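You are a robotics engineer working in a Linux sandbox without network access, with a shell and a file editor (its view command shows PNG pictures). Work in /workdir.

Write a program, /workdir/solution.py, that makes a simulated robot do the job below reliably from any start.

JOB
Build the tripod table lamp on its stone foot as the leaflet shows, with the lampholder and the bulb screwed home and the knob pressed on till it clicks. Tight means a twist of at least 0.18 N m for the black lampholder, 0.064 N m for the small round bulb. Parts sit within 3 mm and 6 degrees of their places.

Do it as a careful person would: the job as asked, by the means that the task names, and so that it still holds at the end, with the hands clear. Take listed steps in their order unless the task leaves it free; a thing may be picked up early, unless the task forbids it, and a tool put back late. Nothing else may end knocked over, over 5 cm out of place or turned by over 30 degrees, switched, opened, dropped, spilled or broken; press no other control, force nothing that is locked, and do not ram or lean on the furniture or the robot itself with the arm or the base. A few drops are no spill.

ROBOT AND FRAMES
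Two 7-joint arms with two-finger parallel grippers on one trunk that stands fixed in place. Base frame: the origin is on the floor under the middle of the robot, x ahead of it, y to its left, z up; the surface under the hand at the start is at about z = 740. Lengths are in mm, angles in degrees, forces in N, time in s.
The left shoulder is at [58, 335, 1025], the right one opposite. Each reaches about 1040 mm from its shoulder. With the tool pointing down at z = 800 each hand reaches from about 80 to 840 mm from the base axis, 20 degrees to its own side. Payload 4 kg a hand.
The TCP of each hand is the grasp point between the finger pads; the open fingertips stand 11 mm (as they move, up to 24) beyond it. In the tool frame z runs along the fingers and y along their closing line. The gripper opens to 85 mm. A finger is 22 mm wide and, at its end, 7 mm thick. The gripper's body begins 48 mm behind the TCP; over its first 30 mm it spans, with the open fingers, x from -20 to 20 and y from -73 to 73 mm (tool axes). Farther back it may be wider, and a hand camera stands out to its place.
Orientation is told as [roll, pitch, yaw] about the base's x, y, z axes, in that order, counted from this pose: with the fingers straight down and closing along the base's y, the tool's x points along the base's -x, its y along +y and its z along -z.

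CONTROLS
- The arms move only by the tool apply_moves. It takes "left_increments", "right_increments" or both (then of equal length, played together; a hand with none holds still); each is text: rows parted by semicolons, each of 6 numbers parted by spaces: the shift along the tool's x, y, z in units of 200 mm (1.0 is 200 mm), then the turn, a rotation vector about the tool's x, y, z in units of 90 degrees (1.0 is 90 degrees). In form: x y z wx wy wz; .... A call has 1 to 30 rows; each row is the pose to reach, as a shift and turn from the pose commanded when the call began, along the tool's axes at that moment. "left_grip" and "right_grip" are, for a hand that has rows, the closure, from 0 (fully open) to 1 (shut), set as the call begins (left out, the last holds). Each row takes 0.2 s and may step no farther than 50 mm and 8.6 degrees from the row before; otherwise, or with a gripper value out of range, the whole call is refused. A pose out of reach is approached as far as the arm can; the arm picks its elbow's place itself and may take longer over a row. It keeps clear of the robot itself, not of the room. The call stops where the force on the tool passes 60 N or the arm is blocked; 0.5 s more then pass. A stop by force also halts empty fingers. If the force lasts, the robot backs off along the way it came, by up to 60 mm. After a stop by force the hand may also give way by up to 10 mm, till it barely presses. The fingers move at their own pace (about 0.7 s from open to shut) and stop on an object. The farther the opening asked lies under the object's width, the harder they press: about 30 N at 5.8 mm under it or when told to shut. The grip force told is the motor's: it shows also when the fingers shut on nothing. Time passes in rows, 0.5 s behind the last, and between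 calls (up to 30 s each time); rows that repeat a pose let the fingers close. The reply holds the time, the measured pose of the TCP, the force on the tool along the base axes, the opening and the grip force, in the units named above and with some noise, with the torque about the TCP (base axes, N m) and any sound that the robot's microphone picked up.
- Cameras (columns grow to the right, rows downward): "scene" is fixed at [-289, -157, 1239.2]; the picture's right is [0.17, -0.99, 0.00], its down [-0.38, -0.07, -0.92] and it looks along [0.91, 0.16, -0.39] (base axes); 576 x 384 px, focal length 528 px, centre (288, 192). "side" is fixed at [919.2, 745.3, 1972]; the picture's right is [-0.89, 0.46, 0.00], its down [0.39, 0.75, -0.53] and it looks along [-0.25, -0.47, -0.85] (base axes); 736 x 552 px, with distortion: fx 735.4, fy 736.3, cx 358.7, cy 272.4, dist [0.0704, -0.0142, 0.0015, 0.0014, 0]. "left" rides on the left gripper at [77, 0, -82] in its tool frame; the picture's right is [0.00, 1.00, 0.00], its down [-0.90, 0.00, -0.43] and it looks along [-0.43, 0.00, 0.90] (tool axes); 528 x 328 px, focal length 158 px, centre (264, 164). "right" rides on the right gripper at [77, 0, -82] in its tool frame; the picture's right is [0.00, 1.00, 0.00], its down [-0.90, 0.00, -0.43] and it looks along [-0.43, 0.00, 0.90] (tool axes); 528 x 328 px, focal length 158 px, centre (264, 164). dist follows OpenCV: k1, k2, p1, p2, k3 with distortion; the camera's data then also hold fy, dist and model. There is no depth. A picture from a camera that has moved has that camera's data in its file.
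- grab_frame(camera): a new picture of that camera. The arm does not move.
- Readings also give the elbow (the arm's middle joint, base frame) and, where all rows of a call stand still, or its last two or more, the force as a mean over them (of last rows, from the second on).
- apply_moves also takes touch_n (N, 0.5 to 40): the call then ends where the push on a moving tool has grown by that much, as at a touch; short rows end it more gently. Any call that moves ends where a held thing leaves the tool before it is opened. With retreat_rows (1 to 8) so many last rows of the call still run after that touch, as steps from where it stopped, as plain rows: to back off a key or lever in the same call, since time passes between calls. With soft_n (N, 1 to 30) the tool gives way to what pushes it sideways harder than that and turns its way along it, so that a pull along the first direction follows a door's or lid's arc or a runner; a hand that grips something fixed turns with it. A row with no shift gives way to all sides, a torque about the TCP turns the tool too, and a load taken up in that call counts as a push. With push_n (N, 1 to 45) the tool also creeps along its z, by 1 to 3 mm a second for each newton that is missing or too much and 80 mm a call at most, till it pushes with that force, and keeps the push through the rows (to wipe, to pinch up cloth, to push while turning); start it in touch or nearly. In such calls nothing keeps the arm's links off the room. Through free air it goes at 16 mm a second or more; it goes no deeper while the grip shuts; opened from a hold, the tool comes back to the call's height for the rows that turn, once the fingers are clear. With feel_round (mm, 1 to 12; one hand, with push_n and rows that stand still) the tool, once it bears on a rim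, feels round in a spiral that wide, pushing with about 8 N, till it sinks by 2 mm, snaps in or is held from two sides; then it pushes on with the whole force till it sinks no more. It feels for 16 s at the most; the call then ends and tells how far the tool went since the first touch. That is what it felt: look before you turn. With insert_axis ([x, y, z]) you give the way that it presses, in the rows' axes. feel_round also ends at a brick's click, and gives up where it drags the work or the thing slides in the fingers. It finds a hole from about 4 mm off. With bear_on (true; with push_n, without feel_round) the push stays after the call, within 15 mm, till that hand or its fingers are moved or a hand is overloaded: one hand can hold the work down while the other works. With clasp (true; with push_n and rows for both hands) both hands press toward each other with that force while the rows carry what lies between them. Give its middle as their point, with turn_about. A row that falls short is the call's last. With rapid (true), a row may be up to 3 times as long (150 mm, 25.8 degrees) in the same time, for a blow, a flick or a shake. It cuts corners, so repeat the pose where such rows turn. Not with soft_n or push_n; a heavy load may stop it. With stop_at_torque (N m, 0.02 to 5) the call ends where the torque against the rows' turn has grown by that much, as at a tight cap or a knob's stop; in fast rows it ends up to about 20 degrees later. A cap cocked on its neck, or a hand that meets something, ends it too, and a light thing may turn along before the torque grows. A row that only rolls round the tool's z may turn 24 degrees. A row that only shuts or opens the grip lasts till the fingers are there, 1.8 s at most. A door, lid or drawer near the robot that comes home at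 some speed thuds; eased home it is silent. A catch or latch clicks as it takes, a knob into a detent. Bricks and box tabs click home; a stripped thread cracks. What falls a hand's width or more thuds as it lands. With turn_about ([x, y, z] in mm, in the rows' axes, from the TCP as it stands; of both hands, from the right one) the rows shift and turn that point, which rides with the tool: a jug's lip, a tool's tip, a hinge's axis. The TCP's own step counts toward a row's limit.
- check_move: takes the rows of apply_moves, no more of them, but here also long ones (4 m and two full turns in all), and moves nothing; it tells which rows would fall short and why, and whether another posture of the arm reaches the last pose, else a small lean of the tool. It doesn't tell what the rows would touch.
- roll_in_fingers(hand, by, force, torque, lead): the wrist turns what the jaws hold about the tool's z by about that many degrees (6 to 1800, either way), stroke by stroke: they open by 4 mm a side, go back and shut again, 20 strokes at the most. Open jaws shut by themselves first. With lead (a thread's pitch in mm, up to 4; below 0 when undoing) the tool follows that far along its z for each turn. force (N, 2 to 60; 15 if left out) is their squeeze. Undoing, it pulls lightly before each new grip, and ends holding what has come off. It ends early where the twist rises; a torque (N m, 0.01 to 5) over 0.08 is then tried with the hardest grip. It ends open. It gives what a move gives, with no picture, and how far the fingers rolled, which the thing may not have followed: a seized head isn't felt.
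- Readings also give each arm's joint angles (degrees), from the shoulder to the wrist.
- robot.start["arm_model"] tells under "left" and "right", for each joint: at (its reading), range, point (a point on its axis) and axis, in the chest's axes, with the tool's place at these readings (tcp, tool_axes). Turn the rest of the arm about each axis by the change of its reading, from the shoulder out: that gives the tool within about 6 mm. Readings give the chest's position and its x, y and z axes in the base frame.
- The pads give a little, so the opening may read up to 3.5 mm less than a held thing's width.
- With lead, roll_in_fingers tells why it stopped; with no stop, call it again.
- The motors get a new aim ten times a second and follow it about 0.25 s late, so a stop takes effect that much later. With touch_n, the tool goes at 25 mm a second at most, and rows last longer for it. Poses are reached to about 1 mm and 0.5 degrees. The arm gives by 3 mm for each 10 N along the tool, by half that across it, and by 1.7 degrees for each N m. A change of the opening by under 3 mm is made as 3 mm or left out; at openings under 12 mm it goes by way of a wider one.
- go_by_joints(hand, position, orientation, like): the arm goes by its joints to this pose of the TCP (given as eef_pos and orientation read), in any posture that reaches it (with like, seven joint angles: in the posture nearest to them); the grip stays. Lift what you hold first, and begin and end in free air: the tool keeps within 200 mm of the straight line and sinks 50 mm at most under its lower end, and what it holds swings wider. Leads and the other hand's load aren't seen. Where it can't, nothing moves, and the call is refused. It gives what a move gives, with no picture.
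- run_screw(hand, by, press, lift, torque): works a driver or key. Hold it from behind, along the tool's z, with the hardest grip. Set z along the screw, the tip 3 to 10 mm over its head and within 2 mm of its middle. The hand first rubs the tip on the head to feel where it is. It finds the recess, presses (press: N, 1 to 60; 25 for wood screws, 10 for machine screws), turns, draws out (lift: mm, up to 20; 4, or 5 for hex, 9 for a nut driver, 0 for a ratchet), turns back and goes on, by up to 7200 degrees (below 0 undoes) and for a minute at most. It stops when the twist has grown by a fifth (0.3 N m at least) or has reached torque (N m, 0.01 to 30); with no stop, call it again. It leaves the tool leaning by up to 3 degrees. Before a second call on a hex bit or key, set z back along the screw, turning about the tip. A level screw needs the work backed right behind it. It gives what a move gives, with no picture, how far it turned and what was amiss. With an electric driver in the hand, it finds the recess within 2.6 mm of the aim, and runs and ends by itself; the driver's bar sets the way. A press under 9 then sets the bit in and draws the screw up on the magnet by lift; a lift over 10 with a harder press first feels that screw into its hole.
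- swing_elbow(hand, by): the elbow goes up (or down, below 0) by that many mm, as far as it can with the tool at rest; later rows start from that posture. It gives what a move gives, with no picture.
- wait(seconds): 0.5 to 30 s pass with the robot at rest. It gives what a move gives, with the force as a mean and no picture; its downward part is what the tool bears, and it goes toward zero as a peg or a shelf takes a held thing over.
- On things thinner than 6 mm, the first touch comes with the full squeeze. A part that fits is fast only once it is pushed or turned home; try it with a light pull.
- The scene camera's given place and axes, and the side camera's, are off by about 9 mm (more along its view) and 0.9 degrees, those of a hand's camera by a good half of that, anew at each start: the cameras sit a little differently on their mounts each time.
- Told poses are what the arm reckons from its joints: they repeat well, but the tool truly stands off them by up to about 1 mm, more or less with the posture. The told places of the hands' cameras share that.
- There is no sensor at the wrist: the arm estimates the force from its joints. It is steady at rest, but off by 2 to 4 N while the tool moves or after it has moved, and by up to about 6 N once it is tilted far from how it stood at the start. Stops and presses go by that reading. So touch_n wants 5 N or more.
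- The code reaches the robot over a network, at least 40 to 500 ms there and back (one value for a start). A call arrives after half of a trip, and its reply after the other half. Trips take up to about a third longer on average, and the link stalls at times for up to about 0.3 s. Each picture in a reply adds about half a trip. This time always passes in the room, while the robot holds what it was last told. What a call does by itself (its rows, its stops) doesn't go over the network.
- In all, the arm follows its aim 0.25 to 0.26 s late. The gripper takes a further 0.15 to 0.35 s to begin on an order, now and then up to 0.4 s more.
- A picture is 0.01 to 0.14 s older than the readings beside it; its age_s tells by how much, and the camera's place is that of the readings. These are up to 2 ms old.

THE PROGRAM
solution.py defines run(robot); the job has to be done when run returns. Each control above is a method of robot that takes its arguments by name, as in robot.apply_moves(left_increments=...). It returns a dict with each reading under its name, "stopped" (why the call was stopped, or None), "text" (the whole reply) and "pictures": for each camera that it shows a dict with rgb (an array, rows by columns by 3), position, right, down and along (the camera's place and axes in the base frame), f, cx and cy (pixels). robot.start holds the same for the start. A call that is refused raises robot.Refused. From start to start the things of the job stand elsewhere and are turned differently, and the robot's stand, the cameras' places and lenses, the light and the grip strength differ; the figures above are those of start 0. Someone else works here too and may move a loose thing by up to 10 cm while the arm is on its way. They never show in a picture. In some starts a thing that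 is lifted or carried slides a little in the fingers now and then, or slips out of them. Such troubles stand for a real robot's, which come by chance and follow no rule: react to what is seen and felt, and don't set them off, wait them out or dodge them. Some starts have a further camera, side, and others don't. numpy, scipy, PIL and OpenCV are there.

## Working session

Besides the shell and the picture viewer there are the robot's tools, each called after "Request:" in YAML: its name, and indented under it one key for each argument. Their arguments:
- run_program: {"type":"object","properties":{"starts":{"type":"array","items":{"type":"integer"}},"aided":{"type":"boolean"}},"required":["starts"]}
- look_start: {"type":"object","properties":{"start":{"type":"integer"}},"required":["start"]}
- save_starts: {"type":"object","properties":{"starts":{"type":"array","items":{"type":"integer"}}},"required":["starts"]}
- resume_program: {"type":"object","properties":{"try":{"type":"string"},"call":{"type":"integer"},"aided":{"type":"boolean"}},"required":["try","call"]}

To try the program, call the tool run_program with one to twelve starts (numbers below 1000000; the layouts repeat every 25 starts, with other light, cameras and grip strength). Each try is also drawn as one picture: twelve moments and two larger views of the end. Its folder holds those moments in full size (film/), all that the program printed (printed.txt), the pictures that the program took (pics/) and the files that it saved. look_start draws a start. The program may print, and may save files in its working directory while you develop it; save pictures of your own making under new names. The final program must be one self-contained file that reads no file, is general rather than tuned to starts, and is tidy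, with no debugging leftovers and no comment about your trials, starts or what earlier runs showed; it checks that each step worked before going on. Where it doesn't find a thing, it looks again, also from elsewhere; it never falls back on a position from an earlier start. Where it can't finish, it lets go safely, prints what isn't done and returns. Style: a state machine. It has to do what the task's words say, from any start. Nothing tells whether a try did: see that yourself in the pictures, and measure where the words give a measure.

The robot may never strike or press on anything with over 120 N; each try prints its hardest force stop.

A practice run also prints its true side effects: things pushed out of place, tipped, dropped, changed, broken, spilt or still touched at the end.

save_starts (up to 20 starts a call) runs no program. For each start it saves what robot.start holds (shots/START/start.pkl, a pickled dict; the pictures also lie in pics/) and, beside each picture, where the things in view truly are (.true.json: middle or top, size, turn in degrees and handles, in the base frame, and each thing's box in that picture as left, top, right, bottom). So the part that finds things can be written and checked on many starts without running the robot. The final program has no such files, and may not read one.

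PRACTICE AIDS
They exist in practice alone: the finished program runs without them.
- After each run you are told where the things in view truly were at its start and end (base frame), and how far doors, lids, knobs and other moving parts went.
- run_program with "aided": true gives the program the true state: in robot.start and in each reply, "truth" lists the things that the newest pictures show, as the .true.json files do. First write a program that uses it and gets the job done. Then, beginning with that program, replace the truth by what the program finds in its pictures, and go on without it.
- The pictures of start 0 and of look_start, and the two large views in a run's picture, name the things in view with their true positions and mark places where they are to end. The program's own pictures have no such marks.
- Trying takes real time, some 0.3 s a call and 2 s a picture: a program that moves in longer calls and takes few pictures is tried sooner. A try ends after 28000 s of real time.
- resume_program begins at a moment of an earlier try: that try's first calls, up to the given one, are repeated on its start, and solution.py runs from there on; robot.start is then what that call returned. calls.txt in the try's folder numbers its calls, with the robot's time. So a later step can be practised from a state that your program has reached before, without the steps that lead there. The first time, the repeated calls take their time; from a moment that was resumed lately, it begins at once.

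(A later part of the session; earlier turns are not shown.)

```bash
cd /workdir; cat src/d_arm.py src/e_scene.py
```

```text
# ---------------------------------------------------------------- arms

WRIST_BACK = 310.0
UPPER_ARM, FOREARM = 420.8, 314.4
WRIST_REACH = (255.0, 730.0)
FULL_OPENING = 85.0


def rows_text(rows):
    return ";".join(" ".join("%.5f" % v for v in row) for row in rows)


class Arm:
    """One arm: keeps its commanded pose and turns tool poses into rows."""

    def __init__(self, robot, side):
        self.robot, self.side, self.reply = robot, side, robot.start
        model = robot.start["arm_model"][side]
        chest = Frame(robot.start["chest position"], np.array(robot.start["chest axes"]).T)
        self.shoulder = chest.out(model["point"][1])
        self.outward = np.sign(self.shoulder[1])
        self.roll_sign = -np.sign(np.dot(model["axis"][6], model["tool_axes"][2]))
        self.aim = self.measured()
        self.clicked = False

    def read(self, key):
        return self.reply[self.side + "_" + key]

    @property
    def tool(self):
        R = Rotation.from_euler("xyz", self.read("orientation"), degrees=True).as_matrix()
        return Frame(self.read("eef_pos"), R @ np.diag([-1.0, 1.0, -1.0]))

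    @property
    def opening(self):
        return float(self.read("opening"))

    @property
    def force(self):
        return np.array(self.read("wrist_force"), float)

    def measured(self):
        tool = self.tool
        rough = self.bearing_to(tool) + self.roll_sign * self.read("joint angles")[6]
        azimuth = rough + wrap(bearing(tool.R[:, 1]) + 90 - rough)
        pose = Pose(tool.p, azimuth, np.degrees(np.arctan2(tool.R[2, 0], -tool.R[2, 2])))
        pose.R = tool.R
        return pose

    def trim(self, point=(0, 0, 0)):
        """In free air: takes up what lies between the commanded pose and the measured one, at this point of the tool."""
        if norm(turn_of(self.tool.R @ self.aim.R.T)) > 0.7:
            self.aim = self.measured()
        else:
            self.aim = copy.copy(self.aim)
            self.aim.p = self.aim.p + self.tool.out(point) - self.aim.out(point)

    def wrist(self, pose):
        return pose.p - pose.R[:, 2] * WRIST_BACK - self.shoulder

    def bearing_to(self, pose):
        return bearing(self.wrist(pose))

    def twist(self, pose):
        """How far the hand is rolled from the middle of its range at this pose."""
        return wrap(pose.azimuth - self.bearing_to(pose))

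    def unwound(self, pose):
        """The same pose, its azimuth counted the way round that the wrist can roll."""
        return Pose(pose.p, self.bearing_to(pose) + self.twist(pose), pose.tilt)

    def ease(self, pose):
        """How far inside its reach and its joints' ranges the arm is at this pose, in about mm."""
        wrist = self.wrist(pose)
        span = norm(wrist)
        corner = np.arccos(np.clip((span ** 2 + FOREARM ** 2 - UPPER_ARM ** 2) / (2 * span * FOREARM), -1, 1))
        slope = np.arcsin(wrist[2] / span) - corner
        forearm = heading(bearing(wrist)) * np.cos(slope) + UP * np.sin(slope)
        x, y, z = pose.R.T
        hinge = np.cross(z, forearm)
        bend = np.degrees(np.arccos(np.clip(forearm @ z, -1, 1)))
        bend_down = np.degrees(np.arctan2(hinge @ heading(bearing(wrist) - 90), forearm @ z))
        roll, way = np.degrees(np.arctan2(hinge @ x, hinge @ y)), bearing(wrist) * self.outward
        return min(WRIST_REACH[1] - span, span - WRIST_REACH[0], 3 * (114 - bend), 3 * (bend_down - 5),
                   2 * (158 - max(abs(roll), abs(self.twist(pose)))), norm(wrist[:2]) - 130,
                   3 * (115 - way), 3 * (68 + way), wrist[1] * self.outward + 620)

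    def polar(self, pose):
        """A pose told by its wrist's bearing and distance, the TCP's height, the twist and the tilt."""
        return np.array([self.bearing_to(pose), norm(self.wrist(pose)[:2]), pose.p[2], pose.azimuth - self.bearing_to(pose), pose.tilt])

    def from_polar(self, polar, least=0.0):
        """The pose told that way; rolled back, and drawn in or out, as far as it takes to be in reach."""
        way, distance, z, twist, tilt = polar
        azimuth = way + np.clip(twist, -150, 150)
        back = tool_axes(azimuth, tilt)[:, 2] * WRIST_BACK
        rise = z - back[2] - self.shoulder[2]
        limits = np.sqrt(np.maximum((np.array(WRIST_REACH) + (least + 1, -least - 1)) ** 2 - rise ** 2, 0))
        for change in (*sorted(range(-240, 240, 8), key=abs), 0):
            pose = Pose(self.shoulder + heading(way) * (np.clip(distance, *limits) + change) + back, azimuth, tilt).at_height(z)
            if self.ease(pose) >= least:
                break
        return pose

    def within_reach(self, pose, least=0.0):
        return pose if self.ease(pose) >= least else self.from_polar(self.polar(pose), least)

    def poses_along(self, waypoints, step, turn_step):
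        poses, last = [], self.aim
        for pose in waypoints:
            swing = np.hypot(pose.azimuth - last.azimuth, pose.tilt - last.tilt)
            count = int(max(1, np.ceil(norm(pose.p - last.p) / step), np.ceil(swing / turn_step)))
            poses += [last.toward(pose, (i + 1) / count) for i in range(count)]
            last = pose
        return poses

    def rows_to(self, poses):
        rows, last = [], np.zeros(3)
        for pose in poses:
            short = turn_of(self.aim.R.T @ pose.R)
            last = min((short, short - 360 * unit(short)), key=lambda way: norm(way - last))
            rows.append(np.r_[self.aim.into(pose.p) / 200, last / 90])
        return rows_text(rows)

    def play(self, poses, opening=None, **options):
        """One call of apply_moves; returns why it stopped, or None."""
        options[self.side + "_increments"] = self.rows_to(poses)
        if opening is not None:
            options[self.side + "_grip"] = float(np.clip(1 - opening / FULL_OPENING, 0, 1))
        self.reply = self.robot.apply_moves(**options)
        stopped = self.reply["stopped"]
        if not stopped:
            self.aim = poses[-1]
        elif "row's line" in stopped:
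            line = poses[-1].p - self.aim.p
            self.aim = self.aim.toward(poses[-1], (self.tool.p - self.aim.p) @ line / max(line @ line, 1e-6))
        else:
            self.aim = self.measured()
        self.clicked |= any(sound in self.reply["text"] for sound in ("snap", "click"))
        return stopped

    def follow(self, waypoints, step=45.0, turn_step=8.2, opening=None, **options):
        """Goes through the waypoints; returns why it stopped, or None."""
        poses = self.poses_along(waypoints, step, turn_step)
        for i in range(0, len(poses), 30):
            stopped = self.play(poses[i:i + 30], opening, **options)
            if stopped:
                return stopped
            if norm(self.aim.p - self.tool.p) > 8:
                return "fell short"
        return None

    def set_opening(self, opening):
        self.play([self.aim], opening)

    def rest(self, seconds=0.5):
        self.reply = self.robot.wait(seconds=seconds)

    def go_by_joints(self, pose, like):
        """In free air: goes to a pose, in the posture nearest to these joint angles."""
        angles = Rotation.from_matrix(pose.R @ np.diag([-1.0, 1.0, -1.0])).as_euler("xyz", degrees=True)
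        try:
            self.reply = self.robot.go_by_joints(hand=self.side, position=pose.p.tolist(), orientation=angles.tolist(), like=list(like))
        except self.robot.Refused:
            log("go_by_joints refused")  #dbg
            return False
        self.aim = self.measured() if self.reply["stopped"] else self.unwound(pose)
        return not self.reply["stopped"]

    def reset_aim(self):
        """Makes the pose that is measured the one that is commanded."""
        self.aim = self.measured()
        self.go_by_joints(self.aim, self.read("joint angles"))


# ---------------------------------------------------------------- the scene

CELL = 4.0
MAP_CORNER, MAP_SIZE = np.array([-400.0, -1200.0]), np.array([480, 600])
TRAVEL_MARGIN = 12.0
TRAVEL_FLOOR = TABLE_Z + ROD_TOP + 30


class Scene:
    """The things on the table. A rider stands in a tray or on the foot, and goes where that goes."""

    def __init__(self):
        self.things, self.riders, self.last_seen = {}, {}, {}
        self.unseen_top = TABLE_Z + SHAPES["leaflet"].height
        self.ground = None

    def __getitem__(self, name):
        return self.things[name]

    def copy(self):
        scene = copy.copy(self)
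        scene.things, scene.riders = {name: thing.at(thing.frame) for name, thing in self.things.items()}, dict(self.riders)
        return scene

    def mark_ground(self):
        """Takes it that all things have been seen, and that there is table between them."""
        outline = self.cloud() * (1, 1, 0)
        self.unseen_top, self.ground = TABLE_Z, Solid(np.vstack([outline, outline + UP * 2 * TABLE_Z]))

    def place(self, name, frame, shape=None):
        """The thing stands by itself at this frame."""
        self.riders.pop(name, None)
        if shape or name not in self.things:
            self.things[name] = Thing(name, frame, shape)
        self.things[name].frame = frame
        for rider, (base, slot) in self.riders.items():
            if base == name:
                self.things[rider].frame = frame * slot

    def seat(self, name, base, slot):
        self.place(name, self.things[base].frame * slot, SHAPES[name.split()[0]])
        self.riders[name] = (base, slot)

    def remove(self, name):
        self.riders.pop(name, None)
        self.last_seen[name] = self.things.pop(name).frame

    def base_of(self, name):
        return self.riders[name][0] if name in self.riders else name

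    def slots(self, base):
        return {name: slot for name, (other, slot) in self.riders.items() if other == base}

    def group(self, name):
        """The thing together with what stands in or on it, as one."""
        thing = self.things[name]
        return joined(name, thing.frame, self.slots(name)) if self.slots(name) else thing.at(thing.frame)

    def groups(self, without=()):
        return [self.group(name) for name in self.things if name not in self.riders and name not in without]

    def standing(self, without=()):
        return [thing for name, thing in self.things.items() if name not in without]

    def cloud(self, without=()):
        return np.vstack([np.zeros((0, 3))] + [thing.cloud for thing in self.standing(without)])


def joined(base, frame, slots):
    pieces = [(SHAPES[name.split()[0]], slot, 0.5) for name, slot in slots.items()]
    pieces.insert(len(pieces) if base in TRAYS else 0, (SHAPES[base.split()[0]], Frame(), 1.0))
    shape = Shape(SHAPES[base.split()[0]].radius, max(piece.height + slot.p[2] for piece, slot, _ in pieces))
    for piece in pieces:
        shape.include(*piece)
    return Thing(base, frame, shape, slots)


class Heights:
    """The tops of all things as a map, grown by a margin."""

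    def __init__(self, cloud, floor=TABLE_Z, margin=TRAVEL_MARGIN):
        tops = np.full(MAP_SIZE, floor, np.float32)
        np.maximum.at(tops, self.cells(cloud), cloud[:, 2])
        size = 2 * int(np.ceil(margin / CELL)) + 1
        self.tops = cv2.dilate(tops, cv2.getStructuringElement(cv2.MORPH_ELLIPSE, (size, size))) + margin
        self.margin = margin

    def free(self, places):
        """Those of these places that lie on top, with nothing on them."""
        return places[np.abs(self.tops[self.cells(places)] - self.margin - places[:, 2]) < 2]

    def surfaces(self, places):
        """These places, and those above them on top of whatever stands there."""
        tops = np.column_stack([places[:, :2], self.tops[self.cells(places)] - self.margin])
        return np.vstack([places, tops[tops[:, 2] > places[:, 2] + 2]])

    @staticmethod
    def cells(points):
        return tuple(((points[:, :2] - MAP_CORNER) / CELL).astype(int).clip(0, MAP_SIZE - 1).T)

    def lift(self, pose, skin):
        """How much higher the hand and its load must be to pass over everything."""
        points = pose.out(skin)
        return float((self.tops[self.cells(points)] - points[:, 2]).max())

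    def above(self, pose, skin):
        return pose.shifted(UP * max(0.0, self.lift(pose, skin)))


def clearance(pose, opening, cloud, cap=15.0):
    """The gap between the hand and the nearest of these points, or between its body and the table."""
    local = pose.into(cloud)
    local = local[(np.abs(local[:, 0] - 24) < 84 + cap) & (np.abs(local[:, 1]) < 75 + cap) & (local[:, 2] < 25 + cap)]
    gap = min(cap, pose.out(BODY_CORNERS)[:, 2].min() - TABLE_Z)
    for solid in hand_solids(opening):
        low, high = solid.corners.min(axis=0) - cap, solid.corners.max(axis=0) + cap
        near = local[np.all((local > low) & (local < high), axis=1)]
        if len(near):
            gap = min(gap, float(solid.distance(near).min()))
    return gap


def routes(arm, start, goal, skin):
    """Ways from one pose to another, as (rise, crossing, descent, whether it is a roomy one); the roomier ones first."""
    a, b = arm.polar(start), arm.polar(goal)
    extent = max(norm(goal.p - start.p), 3 * abs(b[3] - a[3]), 5 * abs(b[4] - a[4]), 10 * abs(b[0] - a[0]))
    if extent < 130:
        yield [], [start.toward(goal, share) for share in np.linspace(0, 1, int(extent / 12) + 2)[1:]], [], True
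    level = max(a[2], b[2])
    floor = max(level, TRAVEL_FLOOR - min(((pose.out(skin) - pose.p)[:, 2].min() for pose in (start, goal))))
    high, low = list(floor + np.arange(0, 200, 30)), list(np.arange(floor - 30, level - 1, -30))
    plain, bowed = ((0, 0), (0, 1)), ((-70, 0), (70, 0), (-150, 0))
    for heights, shapes in ((high, plain), (high, bowed), (low, plain + bowed)):
        for z, (bow, upright) in itertools.product(heights, shapes):
            shares = np.linspace(0, 1, int((extent + 3 * abs(bow)) / 12) + 2)
            way = a + (b - a) * shares[:, None]
            way[:, 1] += bow * np.sin(np.pi * shares)
            way[:, 2] = z
            way[:, 4] *= 1 - upright * np.sin(np.pi * shares)
            crossing = [arm.from_polar(polar) for polar in way]
            rise = [arm.from_polar(np.r_[a[:2], h, a[3:]]) for h in np.arange(z, a[2] + 3, -14)[::-1]]
            descent = [arm.from_polar(np.r_[b[:2], h, b[3:]]) for h in np.arange(z - 14, b[2] + 3, -14)]
            yield rise, crossing[1:], descent + [goal], heights is high and not bow
    for offsets in np.random.default_rng(0).uniform((-12, -130, 0, 0, 0), (12, 60, 200, 0, 0), (300, 2, 5)):
        up, down = a + offsets[0], b + offsets[1]
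        yield *([arm.from_polar(polar) for polar in np.linspace(p, q, count)[1:]] for p, q, count in
                ((a, up, 16), (up, down, int(extent / 12) + 16))), [arm.from_polar(polar) for polar in np.linspace(down, b, 16)[1:-1]] + [goal], False


def find_route(arm, start, goal, skin, heights):
    """The first way that is in reach and clear of everything, or None."""
    least = min(0.0, arm.ease(start), arm.ease(goal)) - 3
    for route in routes(arm, start, goal, skin):
        if all(arm.ease(pose) >= least and heights.lift(pose, skin) < 2 for stretch in route[:3] for pose in stretch):
            return route
    return None
```

```bash
cd /workdir; cat src/f_hands.py
```

```text
# ---------------------------------------------------------------- parts and grips

TILTS = {25: 0, 15: 2, 35: 3, 0: 6, 45: 8, 55: 14, -15: 16}
ROUND = np.arange(0, 360, 15)
HOLDER_SEAT = 160.4
HOLDER_TOP = HOLDER_SEAT + 34


class Part:
    """How a part is held and where it goes.

    It is `width` wide in the fingers, whose lowest corner is `low` above its underside and which bear
    `bearing_at` above that. The levels are those of its underside above the table: it passes over the
    lamp at `top`, meets its mate at `mouth`, comes to `rest`, and after screwing or pressing is at `seat`.
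    """

    stands = True

    def __init__(self, width, low, bearing_at, top, mouth, rest, seat=None, spins=ROUND, tilts=TILTS, slack=16.0):
        self.width, self.low, self.bearing_at = width, low, bearing_at
        self.top, self.mouth, self.rest, self.seat = top, mouth, rest, seat or rest
        self.spins, self.tilts, self.wide = spins, tilts, min(FULL_OPENING, width + slack)

    def grips(self):
        """The ways to hold it, as (cost, the tool in the part's frame)."""
        for tilt, cost in self.tilts.items():
            side, t = (1 if tilt >= 0 else -1), np.radians(abs(tilt))
            ahead = (PAD_HALF - 0.1 * abs(tilt) - self.bearing_at * np.sin(t)) / np.cos(t)
            R = tool_axes(0, tilt)
            grip = Frame(np.array([-side * ahead, 0, self.low]) - R @ (-side * PAD_HALF, 0, finger_tip(self.width)), R)
            for half_turn in (0, 180)[:1 if self.spins is ROUND else 2]:
                yield cost, standing(0, 0, 0, half_turn) * grip

    def pinches(self, shape):
        """The lines on which the fingers can close however it lies, as (cost, width, a frame with y along the line)."""
        yield 0, self.width, Frame((0, 0, self.low + self.bearing_at))
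        if shape.height < 40:
            yield 4, shape.height, Frame(shape.middle, turn((90, 0, 0)))

    def paths(self, scene):
        """The ways onto the foot, as frames of the part on the foot: from its seat up to where it comes in."""
        return [[standing(0, 0, z) for z in (self.seat, self.top + 14)]]

    def homes(self, scene):
        """The free slots, as (tray, frame), for a part that can't stand on the table."""
        return []


class Knob(Part):
    def paths(self, scene):
        return [[standing(SHAFT_OUT, 0, z) for z in (self.seat, self.top + 25)]]


class Bulb(Part):
    stands = False

    def homes(self, scene):
        return [("board", BOARD_SLOTS["bulb"])]


class Leg(Part):
    stands = False

    def pinches(self, shape):
        yield 0, 12, Frame((-41, 0, 109), turn((0, 0, 90)))
        for cost, x, z in ((0, -26, 84), (2, -31, 93), (4, -20.5, 58), (8, -10, 37)):
            yield cost, self.width, Frame((x, 0, z))
            yield cost, 11, Frame((x, 0, z), turn((0, -27, 0)) @ turn((0, 0, 90)))

    def homes(self, scene):
        taken = [slot.p for slot in scene.slots("rack").values()]
        return [("rack", slot) for slot in RACK_SLOTS.values() if all(norm(slot.p - other) > 10 for other in taken)]

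    def grips(self):
        for lean, cost in ((15, 0), (7, 1), (25, 1), (0, 3), (35, 5), (-10, 8), (-20, 12)):
            for x, z, extra in ((-26, 84, 0), (-31, 93, 2), (-35, 103, 5)):
                for azimuth, tilt, blind in ((0, -lean, 0), (180, lean, 14 if 0 < lean < 20 else 3)):
                    R = tool_axes(azimuth, tilt)
                    yield cost + extra + blind, Frame(np.array([x, 0, z]) - R[:, 2] * (finger_tip(self.width) - 11), R)

    def paths(self, scene):
        taken = [slot.yaw for name, slot in scene.slots("foot").items() if name in RACK_SLOTS]
        return [[standing(0, 0, 0, angle) * standing(SOCKET_OUT + x, 0, z) for x, z in ((0, self.seat), (0, self.top + 10), (16, self.top + 22))]
                for angle in SOCKET_ANGLES if all(abs(wrap(angle - other)) > 30 for other in taken)]


LEG = Leg(10, 0, 0, FOOT_TOP, FOOT_TOP, FOOT_TOP - SOCKET_DEPTH, spins=(0,), slack=10)
FOOT = Part(8, 135, 12, 0, 0, 0, slack=22)
PARTS = {
    "knob": Knob(22, 4, 7, SHAFT_TOP, SHAFT_TOP, 24.5, 23, tilts={15: 0, 25: 2, 35: 6}),
    "leg 1": LEG,
    "leg 2": LEG,
    "leg 3": LEG,
    "collar": Part(41, 2.5, 8, ROD_TOP, ROD_TOP - 12, 109.6),
    "bead": Part(26, 2.5, 6, ROD_TOP, ROD_TOP, 125.6),
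    "sleeve": Part(15, 3, 8, ROD_TOP, ROD_TOP, 141.5),
    "cup": Part(62, 2, 6, ROD_TOP, ROD_TOP, 157.5),
    "holder": Part(26, 17, 9, ROD_TOP, ROD_TOP, 166.2, HOLDER_SEAT, tilts={0: 0}),
    "cover": Part(33, 15, 10, HOLDER_TOP, HOLDER_TOP, HOLDER_SEAT),
    "bulb": Bulb(39, 36, 11, HOLDER_TOP, HOLDER_TOP, 186.3, 177, tilts={0: 0}),
    "tube": Part(56, 66, 14, 244, ROD_TOP, HOLDER_SEAT, slack=22),
    "shade": Part(62, 83, 10, 253, 169.5, 162, spins=(0, 120, 240), slack=18),
}
THREADS = {"holder": (1.25, 0.34), "bulb": (2.8, 0.125)}  # lead in mm, tightening torque in N m


def levelled(frame, pivot=(0, 0, 0)):
    """The nearest pose with a level closing line that leaves this point of the tool where it is."""
    pose = Pose(frame.p, bearing(frame.R[:, 1]) + 90, np.degrees(np.arctan2(frame.R[2, 0], -frame.R[2, 2])))
    return pose.shifted(frame.out(pivot) - pose.out(pivot))


def merit(arm, frames, opening, cloud, beat=-1e3):
    """How good a row of tool poses is for this arm, or None if it won't do or can't beat a given merit."""
    poses = [levelled(frame) for frame in frames]
    ease = min(arm.ease(pose) for pose in poses)
    worth = -14 * np.exp(-max(ease, 0) / 18) - abs(arm.twist(poses[0])) / 60
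    if ease < 0 or worth < beat:
        return None
    room = clearance(poses[0], opening, cloud)
    for a, b in zip(poses, poses[1:]):
        steps = int(norm(b.p - a.p) / 14) + 1
        for i in range(steps):
            if room < 0.5:
                return None
            room = min(room, clearance(a.shifted((b.p - a.p) * (i + 1) / steps), opening, cloud))
    return None if room < 0.5 else worth - 20 * np.exp(-room / 3)


def best_path(arm, paths, grip, opening, cloud):
    """Of these paths of a part, the best for the arm that holds it with this grip: (merit, path), or None."""
    best = None
    for path in sorted(paths, key=lambda path: abs(arm.twist(levelled(path[0] * grip)))):
        worth = merit(arm, [frame * grip for frame in path], opening, cloud, best[0] if best else -1e3)
        if worth is not None and (not best or worth > best[0]):
            best = (worth, path)
    return best


# Who takes a part: with which grip, bearing `width` apart and opening to `wide`, and the part spun by how much.
# Its path is told in the frame of a base (the foot or a tray), or with no base ends on the table.
Plan = collections.namedtuple("Plan", "worth hand grip width wide spin base path")


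def plan_put(scene, name, hand, grip):
    """The best way onto the foot for a part held with this grip, or None."""
    part, foot = PARTS[name], scene["foot"].frame
    paths = [[foot * spun(frame, spin) for frame in path] for path in part.paths(scene) for spin in part.spins]
    best = best_path(hand, paths, grip, part.wide, scene.cloud([name]))
    return best and Plan(best[0], hand, grip, part.width, part.wide, 0, "foot", [foot.inverse() * frame for frame in best[1]])


def stands_ready(scene, name):
    return name in scene.riders or PARTS[name].stands and scene[name].frame.lean < 5


def plan_part(scene, name, hands):
    """The best way to take a part and put it on the foot, or None."""
    thing, part, cloud = scene[name], PARTS[name], scene.cloud([name])
    lifts = [[spun(thing.frame, spin).shifted(UP * z) for z in (0, 35)] for spin in part.spins]
    best = None
    for (cost, grip), hand in itertools.product(sorted(part.grips(), key=lambda way: way[0]), hands * stands_ready(scene, name)):
        cost += 0 if hand.mount.fitted else 3
        take = (not best or -cost - 1 > best.worth) and best_path(hand, lifts, grip, part.wide, cloud)
        put = take and (not best or take[0] - cost - 0.5 > best.worth) and plan_put(scene, name, hand, grip)
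        if put and (not best or take[0] + put.worth - cost > best.worth):
            best = put._replace(worth=take[0] + put.worth - cost, spin=take[1][0].yaw - thing.frame.yaw)
    return best


STEEPEST = (-42, 67)
OFF_LEVEL = 22.0


def slope(frame):
    """How far a tool's closing line is off level."""
    return float(np.degrees(np.arcsin(min(1.0, abs(frame.R[2, 1])))))


def workable(frame, off_level):
    return slope(frame) < off_level and STEEPEST[0] < levelled(frame).tilt < STEEPEST[1]


def drawn_up(grip, width, shape, frame, margin):
    """The grip drawn up till the fingertips are this much above the lowest point of the part, which lies at this frame."""
    tips = (frame * grip).out([(x, 0, finger_tip(width)) for x in (-PAD_HALF, PAD_HALF)])
    lift = max(0.0, frame.out(shape.cloud)[:, 2].min() + margin - tips[:, 2].min())
    return grip * Frame((frame * grip).R[2] * (lift, 0, lift))


def free_spots(scene, name, hand):
    """A few places on the table, clear of the other things and of where the part is now, and handy for this arm."""
    places = area(scene["foot"].frame.p, 450, 15, TABLE_Z)
    gaps, inside = cKDTree(scene.cloud()[:, :2]).query(places[:, :2])[0], -scene.ground.distance(places + UP * 200)
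    awkward = np.abs(np.linalg.norm(places - hand.shoulder, axis=1) - 600) + np.maximum(0, -places[:, 1] * hand.outward)
    size = np.linalg.norm(WHOLE[name.split()[0]].cloud - WHOLE[name.split()[0]].middle, axis=1).max()
    worths, spots = np.minimum(gaps, 100) + np.minimum(inside, 60) - awkward / 4, []
    for k in np.argsort(-worths):
        if gaps[k] > min(size, 76) + 8 and inside[k] > 0 and len(spots) < 4 and all(norm(places[k] - spot) > 70 for spot in spots):
            spots.append(places[k])
    return spots


def berths(scene, name, hand, axes):
    """Where a part can be put down, as (cost, base, paths): upright, or lying across the arm's way, or else turned as it is."""
    kind, part, spots = name.split()[0], PARTS[name], free_spots(scene, name, hand)
    for tray, slot in part.homes(scene):
        mouth = slot.out(UP * 7)
        yield 0, tray, [[scene[tray].frame * standing(*mouth[:2], z) for z in (slot.p[2], 36, 50)]]
    rests = [(40 * bool(frame.lean), frame) for _, frame in RESTS[kind][not part.stands:]]
    rests += [(0, WHOLE[kind].flip)] * (kind in EITHER_WAY_UP) + [(70, WHOLE[kind].laid(axes))]
    for cost, rest in rests:
        frames = [standing(*spot, yaw) * rest for spot in spots for yaw in ROUND]
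        frames = [frame for frame in frames if cost != 40 or abs(frame.R[:, 2] @ unit(frame.p - hand.shoulder)) < 0.5]
        yield cost, None, [[frame, frame.shifted(UP * 40)] for frame in frames]


def plan_down(scene, name, hand, grip, width, ways, beat=-1e3, adjust=False):
    """The best of these berths for a part held with this grip, or None. With adjust, the grip is drawn up to suit."""
    shape, cloud, best = WHOLE[name.split()[0]], scene.cloud([name]), None
    for cost, base, paths in ways:
        if paths and -cost > beat and workable(paths[0][0] * grip, 3 if base else 9):
            suited = drawn_up(grip, width, shape, paths[0][0], -3) if adjust else grip
            way = best_path(hand, paths, suited, width + 10, cloud)
            if way and way[0] - cost - norm(suited.p - grip.p) / 2 > beat:
                beat, origin = way[0] - cost - norm(suited.p - grip.p) / 2, scene[base].frame if base else Frame()
                best = Plan(beat, hand, suited, width, width + 10, 0, base, [origin.inverse() * frame for frame in way[1]])
    return best


def plan_rest(scene, name, hands):
    """The best way to take a part as it lies and put it down better, or None."""
    thing, part, cloud = scene[name], PARTS[name], scene.cloud([name])
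    grips = []
    for spin, (cost, width, line), angle, side in itertools.product(part.spins, part.pinches(thing.shape), range(5, 360, 10), (0, 180)):
        frame, deep = spun(thing.frame, spin), line * Frame(R=turn((0, angle, 0))) * standing(0, 0, 9 - finger_tip(width), side)
        if workable(frame * deep, OFF_LEVEL):
            grip = drawn_up(deep, width, thing.shape, frame, 2)
            grips.append((cost + norm(grip.p - deep.p) / 2 + slope(frame * grip) / 2 + abs(levelled(frame * grip).tilt - 10) / 15, spin, width, grip))
    best = None
    for hand in hands:
        ways = {spin: list(berths(scene, name, hand, spun(thing.frame, spin).R)) for spin in {way[1] for way in grips}}
        for cost, spin, width, grip in sorted(grips, key=lambda way: way[0]):
            frame, cost = spun(thing.frame, spin), cost + (0 if hand.mount.fitted else 3)
            beat = best.worth + cost + 0.5 if best else -1e3
            if not any(paths and -price > beat and workable(paths[0][0] * grip, 9) for price, _, paths in ways[spin]):
                continue
            take = merit(hand, [frame.shifted(UP * z) * grip for z in (0, 35)], width + 10, cloud, beat)
            if take is not None and clearance(frame * grip, width + 4, thing.cloud) > 0:
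                put = plan_down(scene, name, hand, grip, width, ways[spin], beat - take, adjust=True)
                best = put._replace(worth=put.worth + take - cost, spin=spin) if put else best
    return best


def plan_shift(scene, site, hands):
    """The best way to carry the foot by its rod to a site, or None."""
    foot, cloud = scene["foot"].frame, scene.cloud(["foot"])
    swing = wrap(site.yaw - foot.yaw)
    way = [spun(foot, swing * share).shifted((site.p - foot.p) * share + UP * 30) for share in np.linspace(0, 1, int(abs(swing) / 30) + 2)]
    paths = [[spun(frame, spin) for frame in (foot, *way, site)] for spin in ROUND]
    ways = [(best_path(hand, paths, grip, FOOT.wide, cloud), cost, hand, grip) for cost, grip in FOOT.grips() for hand in hands]
    plans = [Plan(way[0] - cost, hand, grip, FOOT.width, FOOT.wide, way[1][0].yaw - foot.yaw, None, way[1])
             for way, cost, hand, grip in ways if way]
    return max(plans, key=lambda plan: plan.worth, default=None)


def rehearse(scene, site, hands, names, beat):
    """The merit of the hardest of these steps with the foot at this site, or None if it does not beat the one given."""
    scene, worst = scene.copy(), 0.0
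    scene.place("foot", site)
    for name, for_good in [(name, False) for name in names if name == "bulb"] + [(name, True) for name in names]:
        plan = plan_part(scene, name, hands)
        if not plan or plan.worth <= beat:
            return None
        worst = min(worst, plan.worth)
        if for_good:
            scene.seat(name, "foot", plan.path[0])
    return worst


FOOT_ROOM = 82.0
SITE_SHIFTS, SITE_WAYS = (15, 30, 45, 60, 80, 100, 120, 145, 170), np.array([0, 25, -25, 50, -50, 80, -80])
SITE_SPINS = (0, 25, -25, 55, -55, 90, -90, 120, -120, 150, -150)


def sites(scene, hands):
    """Where the foot can be put, as (cost, frame): toward the robot, on the table, and with a free straight way there."""
    foot = scene.group("foot")
    start, cloud = foot.frame.p, scene.cloud(foot.members)
    yield 0.0, foot.frame
    if not plan_shift(scene, foot.frame, hands):
        return
    low = cloud[cloud[:, 2] < TABLE_Z + 130, :2]
    middle = bearing(np.mean([hand.shoulder for hand in hands], axis=0) - start)
    for shift in [0 * UP] + [heading(way) * length for length in SITE_SHIFTS for way in middle + SITE_WAYS]:
        gaps = [np.linalg.norm(low - place[:2], axis=1).min() for place in between(start, start + shift, 12, 0)]
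        if min(gaps) > min(FOOT_ROOM, gaps[0] - 1) and scene.ground.distance(start + shift) < max(-60, scene.ground.distance(start) + 1):
            for spin in SITE_SPINS[:None if foot.members & set(RACK_SLOTS) else 5]:
                if spin or shift.any():
                    yield 3 + norm(shift) / 9 + abs(spin) / 10, spun(foot.frame, spin).shifted(shift)


def choose_site(scene, hands, names, good_enough):
    """Where to do these steps: where the foot stands if that is good enough, else as near to it as will do; or None."""
    best = (-70.0, None)
    for cost, site in sorted(sites(scene, hands), key=lambda entry: entry[0]):
        if best[0] + cost > good_enough:
            break
        worst = rehearse(scene, site, hands, names, best[0] + cost + 0.5)
        if worst is not None and (not cost or plan_shift(scene, site, hands)):
            best = (worst - cost, site)
            log("site", cost, site.p - scene["foot"].frame.p, wrap(site.yaw - scene["foot"].frame.yaw), worst, len(names))  #dbg
    return best[1]


PARKING_Z = 1140.0
PLAIN_POSTURE = (-50, 20, 0, 80, 0, 80, 0)


def thinned(start, poses, step, turn_step):
    """Leaves out the poses that rows of this length can skip."""
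    kept, last = [], start
    for pose, following in zip(poses, poses[1:]):
        if norm(following.p - last.p) > step or np.hypot(following.azimuth - last.azimuth, following.tilt - last.tilt) > turn_step:
            kept.append(pose)
            last = pose
    return kept + poses[-1:]


class Hand(Arm):
    """An arm with its camera and what it holds. The hold is the load's frame in the tool's."""

    def __init__(self, robot, side):
        super().__init__(robot, side)
        self.mount = Mount()
        self.load = self.hold = self.imprint = None
        self.held_at, self.slid = 0.0, False

    @property
    def skin(self):
        points = hand_skin(self.opening)
        return np.vstack([points, self.hold.out(self.load.shape.cloud)]) if self.load else points

    @property
    def carried(self):
        """Where the load is, by the arm's readings."""
        return self.tool * self.hold

    @property
    def level(self):
        return self.carried.p[2] - TABLE_Z

    def look(self):
        self.rest()
        self.mind_load()
        self.trim()
        picture = self.robot.grab_frame(camera=self.side)["pictures"][self.side]
        keep(self, picture)  #dbg
        return View(picture, self.mount, self.tool, self.opening, self.load and self.load.at(self.carried))

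    def pose_for(self, frame):
        """The tool pose that puts the load at this frame."""
        return self.near(levelled(frame * self.hold.inverse(), self.hold.p))

    def near(self, pose):
        return Pose(pose.p, self.aim.azimuth + wrap(pose.azimuth - self.aim.azimuth), pose.tilt)

    def parked(self):
        return self.from_polar((50 * self.outward, 430, PARKING_Z, 0, 0))

    def straighten(self):
        """Goes up and, by its joints, to its parking place with the elbow on top; tells whether it did."""
        self.follow([self.within_reach(self.aim.at_height(z)) for z in np.arange(PARKING_Z, self.aim.p[2], -25)[::-1]], step=30)
        return self.tool.p[2] > PARKING_Z - 135 and self.go_by_joints(self.parked(), PLAIN_POSTURE)

    @property
    def wound_up(self):
        return abs(self.read("joint angles")[0]) > 100 or abs(self.read("joint angles")[2]) > 90

    def aloft(self, pose):
        """The pose raised till the hand and its load are above all the loose things."""
        return pose.shifted(UP * max(0.0, TRAVEL_FLOOR - pose.out(self.skin)[:, 2].min()))

    def follow(self, waypoints, **options):
        stopped = super().follow(waypoints, **options)
        self.mind_load()
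        return stopped

    @property
    def emptied(self):
        return self.opening < self.held_at - 4

    def mind_load(self):
        if self.load and self.emptied:
            raise Trouble("the %s has slipped out of the fingers" % self.load.name)

    def move(self, *waypoints, **options):
        self.sweep([self.near(pose) for pose in waypoints], **options)

    def sweep(self, waypoints, **options):
        stopped = self.follow(waypoints, **options)
        if stopped:
            raise Trouble("the %s hand was stopped: %s" % (self.side, stopped))

    def lower(self, pose, force=7.0, step=1.5):
        """Goes toward a pose till it touches something; tells whether it did."""
        return bool(self.follow([self.near(pose)], step=step, touch_n=force))

    def rise(self, by, step=10.0):
        """Goes straight up, as far as the arm reaches."""
        top = next((up for up in np.arange(by, 0, -3.0) if self.ease(self.aim.shifted(UP * up)) > -3), 0.0)
        self.move(self.aim.shifted(UP * top), step=step)

    def grasp(self, thing, grip, width):
        self.set_opening(0)
        self.rest()
        if not width - 3.5 < self.opening < width + 2:
            raise Trouble("the fingers are %.1f mm apart on the %s" % (self.opening, thing.name))
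        off = self.tool.inverse() * thing.frame * grip
        self.load, self.hold, self.imprint = thing, Frame(off.p * (1, 0, 1), turn(turn_of(off.R) * (0, 1, 0))) * grip.inverse(), None
        self.held_at, self.slid = self.opening, False
        log("grasp", thing.name, "op", self.opening, "off", off.p, turn_of(off.R))  #dbg

    def release(self, opening):
        self.load = None
        self.set_opening(opening)

    def track(self, view, others=(), touch=None):
        """Takes account of any slide of the load in the fingers; tells how far that has moved its underside."""
        self.imprint = self.imprint or Imprint(view, view.loads[0])
        if view.hidden(self.carried.out(self.imprint.points), others).mean() > 0.35:
            log("track hidden")  #dbg
            return 0.0
        slide, margin = self.imprint.slide(view, self.hold, touch)
        before, end_on = self.hold, self.load.kind == "leg" and self.hold.p[0] < 10
        if end_on and margin > 5:
            log("track end on", slide.p[::2], turn_of(slide.R)[1], margin)  #dbg
            raise Misfit("the %s has slid in the fingers" % self.load.name)
        if not end_on and margin > (3 if self.slid or touch else 5):
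            self.hold, self.slid = slide * self.hold, True
        log("track", self.load.name, slide.p[::2], "turn %.1f" % turn_of(slide.R)[1], "under", view.tool.R @ ((slide * before).p - before.p), "margin %.1f" % margin, "SLID" if before is not self.hold else "")  #dbg
        return norm(self.hold.p - before.p)
```

```bash
cd /workdir; cat src/g_bench.py
```

```text
# ---------------------------------------------------------------- getting about and finding things

# Where to look for the foot: the hand, and the bearing and distance from its shoulder.
OVERVIEWS = ((0, -25, 600), (0, 15, 480), (1, 20, 600), (1, -20, 520), (0, 55, 480), (1, 50, 480))
# What is looked for, and how: the spacing of the places and the turns that are tried, and the least match of colours and edges.
SEARCHES = {"foot": (8, (0,), 1.1), "leaflet": (10, range(0, 360, 5), 1.3), "shade": (6, (0,), 1.0),
            "board": (6, range(0, 360, 8), 0.85), "rack": (6, range(0, 360, 8), 1.25),
            "tube": (4, (0,), 1.2), "cup": (5, (0,), 1.2), "collar": (5, (0,), 1.25)}
KIT_SPREAD, MOVE_SPREAD, FALL_SPREAD = 480, 150, 250
ROUND_ABOUT = [0 * UP] + [heading(way) * 140 for way in (0, 120, 240)]
CONFIRMED, GLIMPSED, RECOGNISED = 0.55, 1.3, 1.6


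class Moved(Trouble):
    """A thing is not where it was last seen."""

    def __init__(self, name):
        super().__init__("the %s is not where it was" % name)
        self.name = name


def seats(scene, name):
    """The free places where a part can stand in something, as (base, slot)."""
    part = PARTS[name]
    return part.homes(scene) + [("foot", path[0].shifted(UP * (part.rest - part.seat))) for path in part.paths(scene)]


def rating(views, thing, others):
    """How well the pictures show a thing where it is, by its colours and its edges."""
    share, count = support(views, thing, others)
    return 1.5 * likeness(views, thing.shape, thing.frame.p[None], thing.frame.R)[0] + share * count / (count + 8)


def sightings(scene, name, views, centre, half):
    """Where the pictures may show a part that could lie anyhow round this place: (rating, frame), the likeliest first."""
    part, kind, others, close = PARTS[name], name.split()[0], scene.standing(), half < 100
    places = Heights(scene.cloud(["leaflet"]), margin=5).surfaces(area(centre, half, 3 if close else 4.5, TABLE_Z))
    shape, inner = RESTS[kind][0]
    guesses = [(Thing(name, scene[base].frame * slot * inner.inverse(), shape), inner) for base, slot in seats(scene, name)]
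    for shape, inner in RESTS[kind][not part.stands:]:
        turns = yaws(range(0, 360, 10 if part is LEG else 30) if inner.lean else [0])
        guesses += [(Thing(name, frame, shape), inner) for frame in scan(views, shape, places, turns, 4)]
    found = []
    for thing, inner in guesses:
        fit(views, {thing: ON_TABLE}, (4, 3), others)
        if name in MARKS:
            turn_by_marks(views, thing, *MARKS[name])
        fit(views, {thing: ON_TABLE}, (2, 1.5), others)
        found.append((rating(views, thing, others), thing.frame * inner))
        if close:
            fit(views, {thing: (8, 8, 8, 15, 15, 15)}, (6, 4, 3, 2, 1.5), others, pivot=inner.out(WHOLE[kind].middle))
            found.append((rating(views, thing, others) - 0.1, thing.frame * inner))
    return sorted(found, key=lambda entry: -entry[0])


def right_way_round(views, thing, others, expected):
    """The thing's frame, or that with its ends swapped: whichever the pictures show, else the one nearer to this axis."""
    ends = [thing.frame, thing.frame * thing.shape.flip]
    if thing.kind in EITHER_WAY_UP:
        return min(ends, key=lambda frame: frame.lean)
    marks = []
    for end in map(thing.at, ends):
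        fit(views, {end: (0.7,) * 6}, (2, 1.5), others, pivot=thing.shape.middle)
        share, count = support(views, end, others, 0.7)
        marks.append((share - 0.5) * count + 3 * end.frame.R[:, 2] @ expected)
    log("ends", np.array(marks))  #dbg
    return ends[np.argmax(marks)]


class Bench:
    """The two hands and the scene they work in."""

    def __init__(self, robot):
        self.robot, self.scene = robot, Scene()
        self.hands = [Hand(robot, "left"), Hand(robot, "right")]
        self.busy, self.doubts, self.fallen = list(self.hands), [], set()

    def nearest(self, point):
        return min(self.hands, key=lambda hand: norm(hand.shoulder - point))

    def other(self, hand):
        return self.hands[hand is self.hands[0]]

    def cross(self, hand, goal):
        """Goes over everything to the lowest free place above the goal."""
        heights, skin = Heights(self.scene.cloud(), self.scene.unseen_top), hand.skin
        start, end = hand.aim, hand.unwound(goal)
        for _ in range(3):
            start, end = (hand.within_reach(heights.above(pose, skin)) for pose in (start, end))
        route = find_route(hand, start, end, skin, heights)
        if route is None:
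            raise Trouble("the %s hand has no free way" % hand.side)
        rise, crossing, descent, roomy = route
        for stretch, step in (([start] + rise, 20), (crossing, 45 if roomy else 20), (descent, 20)):
            if stretch and (len(stretch) > 1 or norm(stretch[0].p - hand.aim.p) > 1):
                sinking = stretch[-1].p[2] < min(hand.aim.p[2], hand.aloft(stretch[-1]).p[2]) - 10
                guard = {"touch_n": 15} if sinking else {}
                hand.sweep(thinned(hand.aim, stretch, step, step / 5.5), step=step, turn_step=step / 5.5, **guard)

    def park(self, hand):
        if not (hand.wound_up and hand.straighten()):
            self.cross(hand, hand.parked())
            hand.go_by_joints(hand.aim, PLAIN_POSTURE)

    def travel(self, hand, goal):
        for other in self.busy:
            if other is not hand:
                self.park(other)
        self.busy = [hand]
        if hand.wound_up and norm(goal.p - hand.aim.p) + abs(wrap(goal.azimuth - hand.aim.azimuth)) > 60:
            hand.straighten()
        self.cross(hand, goal)

    def approach(self, hand, goal):
        self.travel(hand, goal)
        if norm(goal.p - hand.aim.p) > 1:
            hand.move(goal, step=8, touch_n=10)

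    def look_at(self, hand, point, twist, height, tilt=25, beyond=0):
        """A picture from this height over a point of the table and so far beyond it, or as near to that as is free and in reach."""
        azimuth = bearing(point - hand.shoulder) + twist
        eye = np.array([point[0], point[1], TABLE_Z + height]) + heading(azimuth) * beyond
        pose = Pose(eye - tool_axes(azimuth, tilt) @ CAMERA_MOUNT.p, azimuth, tilt)
        self.travel(hand, hand.within_reach(hand.unwound(pose), 8))
        return hand.look()

    def look_round(self, hand, point, height=430, beyond=0):
        views = [self.look_at(hand, point, twist, height, beyond=beyond) for twist in (-75, 0, 75)]
        if not hand.mount.known:
            seat_camera(views)
        return views

    def find(self, name, views, centre, half):
        """Looks for a thing that stands on the table, in these pictures and round a place; tells whether they show it."""
        scene = self.scene
        thing = scene.group(name) if name in scene.things else joined(name, Frame(), TRAYS.get(name, {}))
        others, with_legs = scene.standing(thing.members), name == "foot" and thing.members & set(RACK_SLOTS)
        spacing, turns, least = (6, range(-56, 57, 8), 1.0) if with_legs else SEARCHES[name]
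        for view in views if "leaflet" in scene.things else ():
            view.blank(scene["leaflet"])
        places = Heights(scene.cloud(thing.members), margin=5).free(area(centre, half, spacing, TABLE_Z))
        found = []
        for frame in scan(views, thing.shape, places, yaws(thing.frame.yaw + np.array(turns))):
            candidate = thing.at(frame)
            if name in MARKS and not with_legs:
                fit(views, {candidate: ON_TABLE}, (4, 3), others)
                turn_by_marks(views, candidate, *MARKS[name])
            fit(views, {candidate: ON_TABLE}, (4, 3, 2), others)
            colours = likeness(views, thing.shape, candidate.frame.p[None], candidate.frame.R)[0]
            found.append((colours + support(views, candidate, others, 1.5)[0], candidate.frame))
        quality, frame = max(found, key=lambda entry: entry[0])
        log("find", name, frame.p, frame.yaw, np.array([q for q, _ in found]))  #dbg
        if quality > least:
            fresh = name not in scene.things
            scene.place(name, frame)
            for rider, slot in TRAYS.get(name, {}).items() if fresh else ():
                scene.seat(rider, name, slot)
        return quality > least

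    def find_foot(self):
        """Finds the foot; gives the hand that has looked at it and its pictures."""
        for index, way, distance in OVERVIEWS:
            spot = self.hands[index].shoulder + heading(way) * distance
            views = [self.look_at(self.hands[index], spot, 0, 445)]
            guess = scan(views, SHAPES["foot"], area(spot, 450, 8, TABLE_Z), [EYE], 1)[0].p
            log("overview", guess, likeness(views, SHAPES["foot"], guess[None]))  #dbg
            if likeness(views, SHAPES["foot"], guess[None])[0] > 0.45:
                hand = self.nearest(guess)
                views = self.look_round(hand, guess)
                if self.find("foot", views, guess, MOVE_SPREAD):
                    return hand, views
        raise Trouble("the foot is nowhere to be seen")

    def survey(self):
        """Finds all things of the job."""
        self.busy = [hand for hand in self.busy if not hand.straighten()]
        hand, views = self.find_foot()
        centre, seen = self.scene["foot"].frame.p, list(views)
        spots = [centre + heading(bearing(centre) + way) * 260 for way in (90, 180, -90, 0)]
        while True:
            missing = [name for name in SEARCHES if name not in self.scene.things and not self.find(name, seen, centre, KIT_SPREAD)]
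            if not missing:
                break
            if not spots:
                raise Trouble("not to be seen: the " + ", the ".join(missing))
            seen = views + self.look_round(self.nearest(spots[0]), spots.pop(0), 400)
        self.scene.mark_ground()
        views = self.calibrate(hand, views)
        for twist in (60, -60, 120, -120):
            views.append(self.look_at(hand, self.scene["foot"].frame.p, twist, 260))
            self.confirm(views[-1:], "foot", 5)
            if turn_by_shaft(views[6:], self.scene["foot"]):
                return
        raise Trouble("the knob's shaft is not to be seen")

    def calibrate(self, hand, views=None):
        """Fits the camera's mount to pictures of the things from far and near; gives these pictures."""
        scene = self.scene
        hand.set_opening(FULL_OPENING)
        views = views or self.look_round(hand, scene["foot"].frame.p, 400)
        views += [self.look_at(hand, scene["board"].frame.p, twist, 200, 10) for twist in (70, -70, 0)]
        views.append(self.look_at(hand, scene["foot"].frame.p, 0, 260))
        seat_camera(views)
        groups = scene.groups(["leaflet"])
        for reaches in ((4, 3, 2), (2, 1.5, 1.5)):
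            fit(views, dict.fromkeys(groups, ON_TABLE), reaches, scene.standing(), mounts=[hand.mount])
        for group in groups:
            log("cal", group.name, group.frame.p, group.frame.yaw, *support(views, group, scene.standing()))  #dbg
            if support(views, group, scene.standing())[0] > CONFIRMED:
                scene.place(group.name, group.frame)
        log("mount", hand.side, hand.mount.offset)  #dbg
        hand.mount.fitted = True
        return views

    def ready(self, hand):
        """Tells whether the hand's camera was calibrated already, and sees to it if not."""
        was_fitted = hand.mount.fitted
        if not was_fitted:
            self.calibrate(hand)
        return was_fitted

    def search(self, hand, name):
        """Looks for a thing that is no longer where it was: from above that place, then from round about."""
        centre = self.scene[name].frame.p
        for shift in ROUND_ABOUT:
            if self.find(name, self.look_round(hand, centre + shift, 380), centre, MOVE_SPREAD + norm(shift)):
                return
        raise Trouble("the %s is nowhere to be seen" % name)

    def clear_view(self, hand):
        self.travel(hand, hand.aloft(hand.aim))
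        if not hand.load:
            hand.set_opening(FULL_OPENING)

    def examine(self, hand, name, frame):
        """Takes a close look at a part that seems to be at this frame; tells whether it is thereabouts, and notes how."""
        scene, shape, part = self.scene, WHOLE[name.split()[0]], PARTS[name]
        middle, expected = frame.out(shape.middle), scene.last_seen[name].R[:, 2]
        scene.place(name, frame, shape)
        self.clear_view(hand)
        views = [self.look_at(hand, middle, twist, middle[2] - TABLE_Z + 135, 0, 77) for twist in (-135, -45, 45, 135)]
        del scene.things[name]
        quality, frame = sightings(scene, name, views, middle, 45)[0]
        log("examine", name, quality, frame.out(shape.middle), "lean %.1f" % frame.lean, "axis", frame.R[:, 2])  #dbg
        witness(self, name, views, frame)  #dbg
        if quality < RECOGNISED:
            return False
        scene.place(name, right_way_round(views, Thing(name, frame, shape), scene.standing(), expected), shape)
        for base, slot in seats(scene, name):
            off = (scene[base].frame * slot).inverse() * scene[name].frame
            if norm(off.p[:2]) < 3 and part.seat - part.rest - 3.5 < off.p[2] < 3.5 and off.lean < 8:
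                scene.seat(name, base, slot.shifted(UP * np.clip(off.p[2], part.seat - part.rest, 0) * (base == "foot")))
                log("seated", name, base, off.p, off.lean)  #dbg
        return True

    def seek(self, hand, name):
        """Finds a part that is not in the scene: where it was last seen, or from above that place, or from round about."""
        scene, last = self.scene, self.scene.last_seen[name]
        if not hand.load and name not in self.fallen and self.examine(hand, name, last):
            return
        self.fallen.discard(name)
        self.clear_view(hand)
        for shift, known in [(shift, scene.standing()) for shift in ROUND_ABOUT] + [(0 * UP, [scene["leaflet"]])]:
            views = self.look_round(hand, last.p + shift, 350, -50)
            for view, thing in itertools.product(views, known):
                view.blank(thing)
            tried = []
            for quality, frame in sightings(scene, name, views, last.p + shift, FALL_SPREAD):
                middle = frame.out(WHOLE[name.split()[0]].middle)
                if quality > GLIMPSED and len(tried) < 3 and all(norm(middle - other) > 35 for other in tried):
                    log("glimpse", name, quality, middle, frame.lean)  #dbg
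                    tried.append(middle)
                    if hand.load and quality > RECOGNISED:
                        return scene.place(name, frame, WHOLE[name.split()[0]])
                    if not hand.load and self.examine(hand, name, frame):
                        return
        raise Hopeless("the %s is nowhere to be seen" % name)

    def confirm(self, views, name, turning=2.0):
        """Fits a thing, and what it stands with, to these pictures. The newest of them must show it."""
        scene = self.scene
        group, others = scene.group(scene.base_of(name)), scene.standing()
        before = group.frame
        fit(views, {group: (*ON_TABLE[:5], turning)}, (4, 3, 2, 1.5), others)
        share, count = support(views[-1:], group, others)
        log("confirm", group.name, group.frame.p - before.p, wrap(group.frame.yaw - before.yaw), share, count)  #dbg
        if share < CONFIRMED and count >= 15:
            raise Moved(group.name)
        scene.place(group.name, group.frame)
        if name != group.name:
            thing, play = scene[name].at(scene[name].frame), 0.3 if name in RACK_SLOTS else 2.0
            fit(views, {thing: (play, play, 0, 0, 0, 0)}, (2, 1.5, 1.5), others)
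            share, count = support(views[-1:], thing, others)
            log("confirm", name, thing.frame.p - scene[name].frame.p, share, count)  #dbg
            if share < 0.35 and count >= 10:
                raise Moved(name)
            scene.seat(name, group.name, group.frame.inverse() * thing.frame)

    def mind_neighbours(self, view, name):
        """Checks that the things round this one are still where they were."""
        scene = self.scene
        singles = [scene[rider] for rider in scene.slots("board")]
        for thing in scene.groups(["leaflet"]) + singles:
            if norm(thing.frame.p - scene[name].frame.p) < 300 and self.doubts.count(thing.name) < 3:
                share, count = support([view], thing, scene.standing(), 2.0)
                if share < 0.35 and count >= 15:
                    log("neighbour", thing.name, share, count)  #dbg
                    self.doubts.append(thing.name)
                    raise Moved(thing.name)
```

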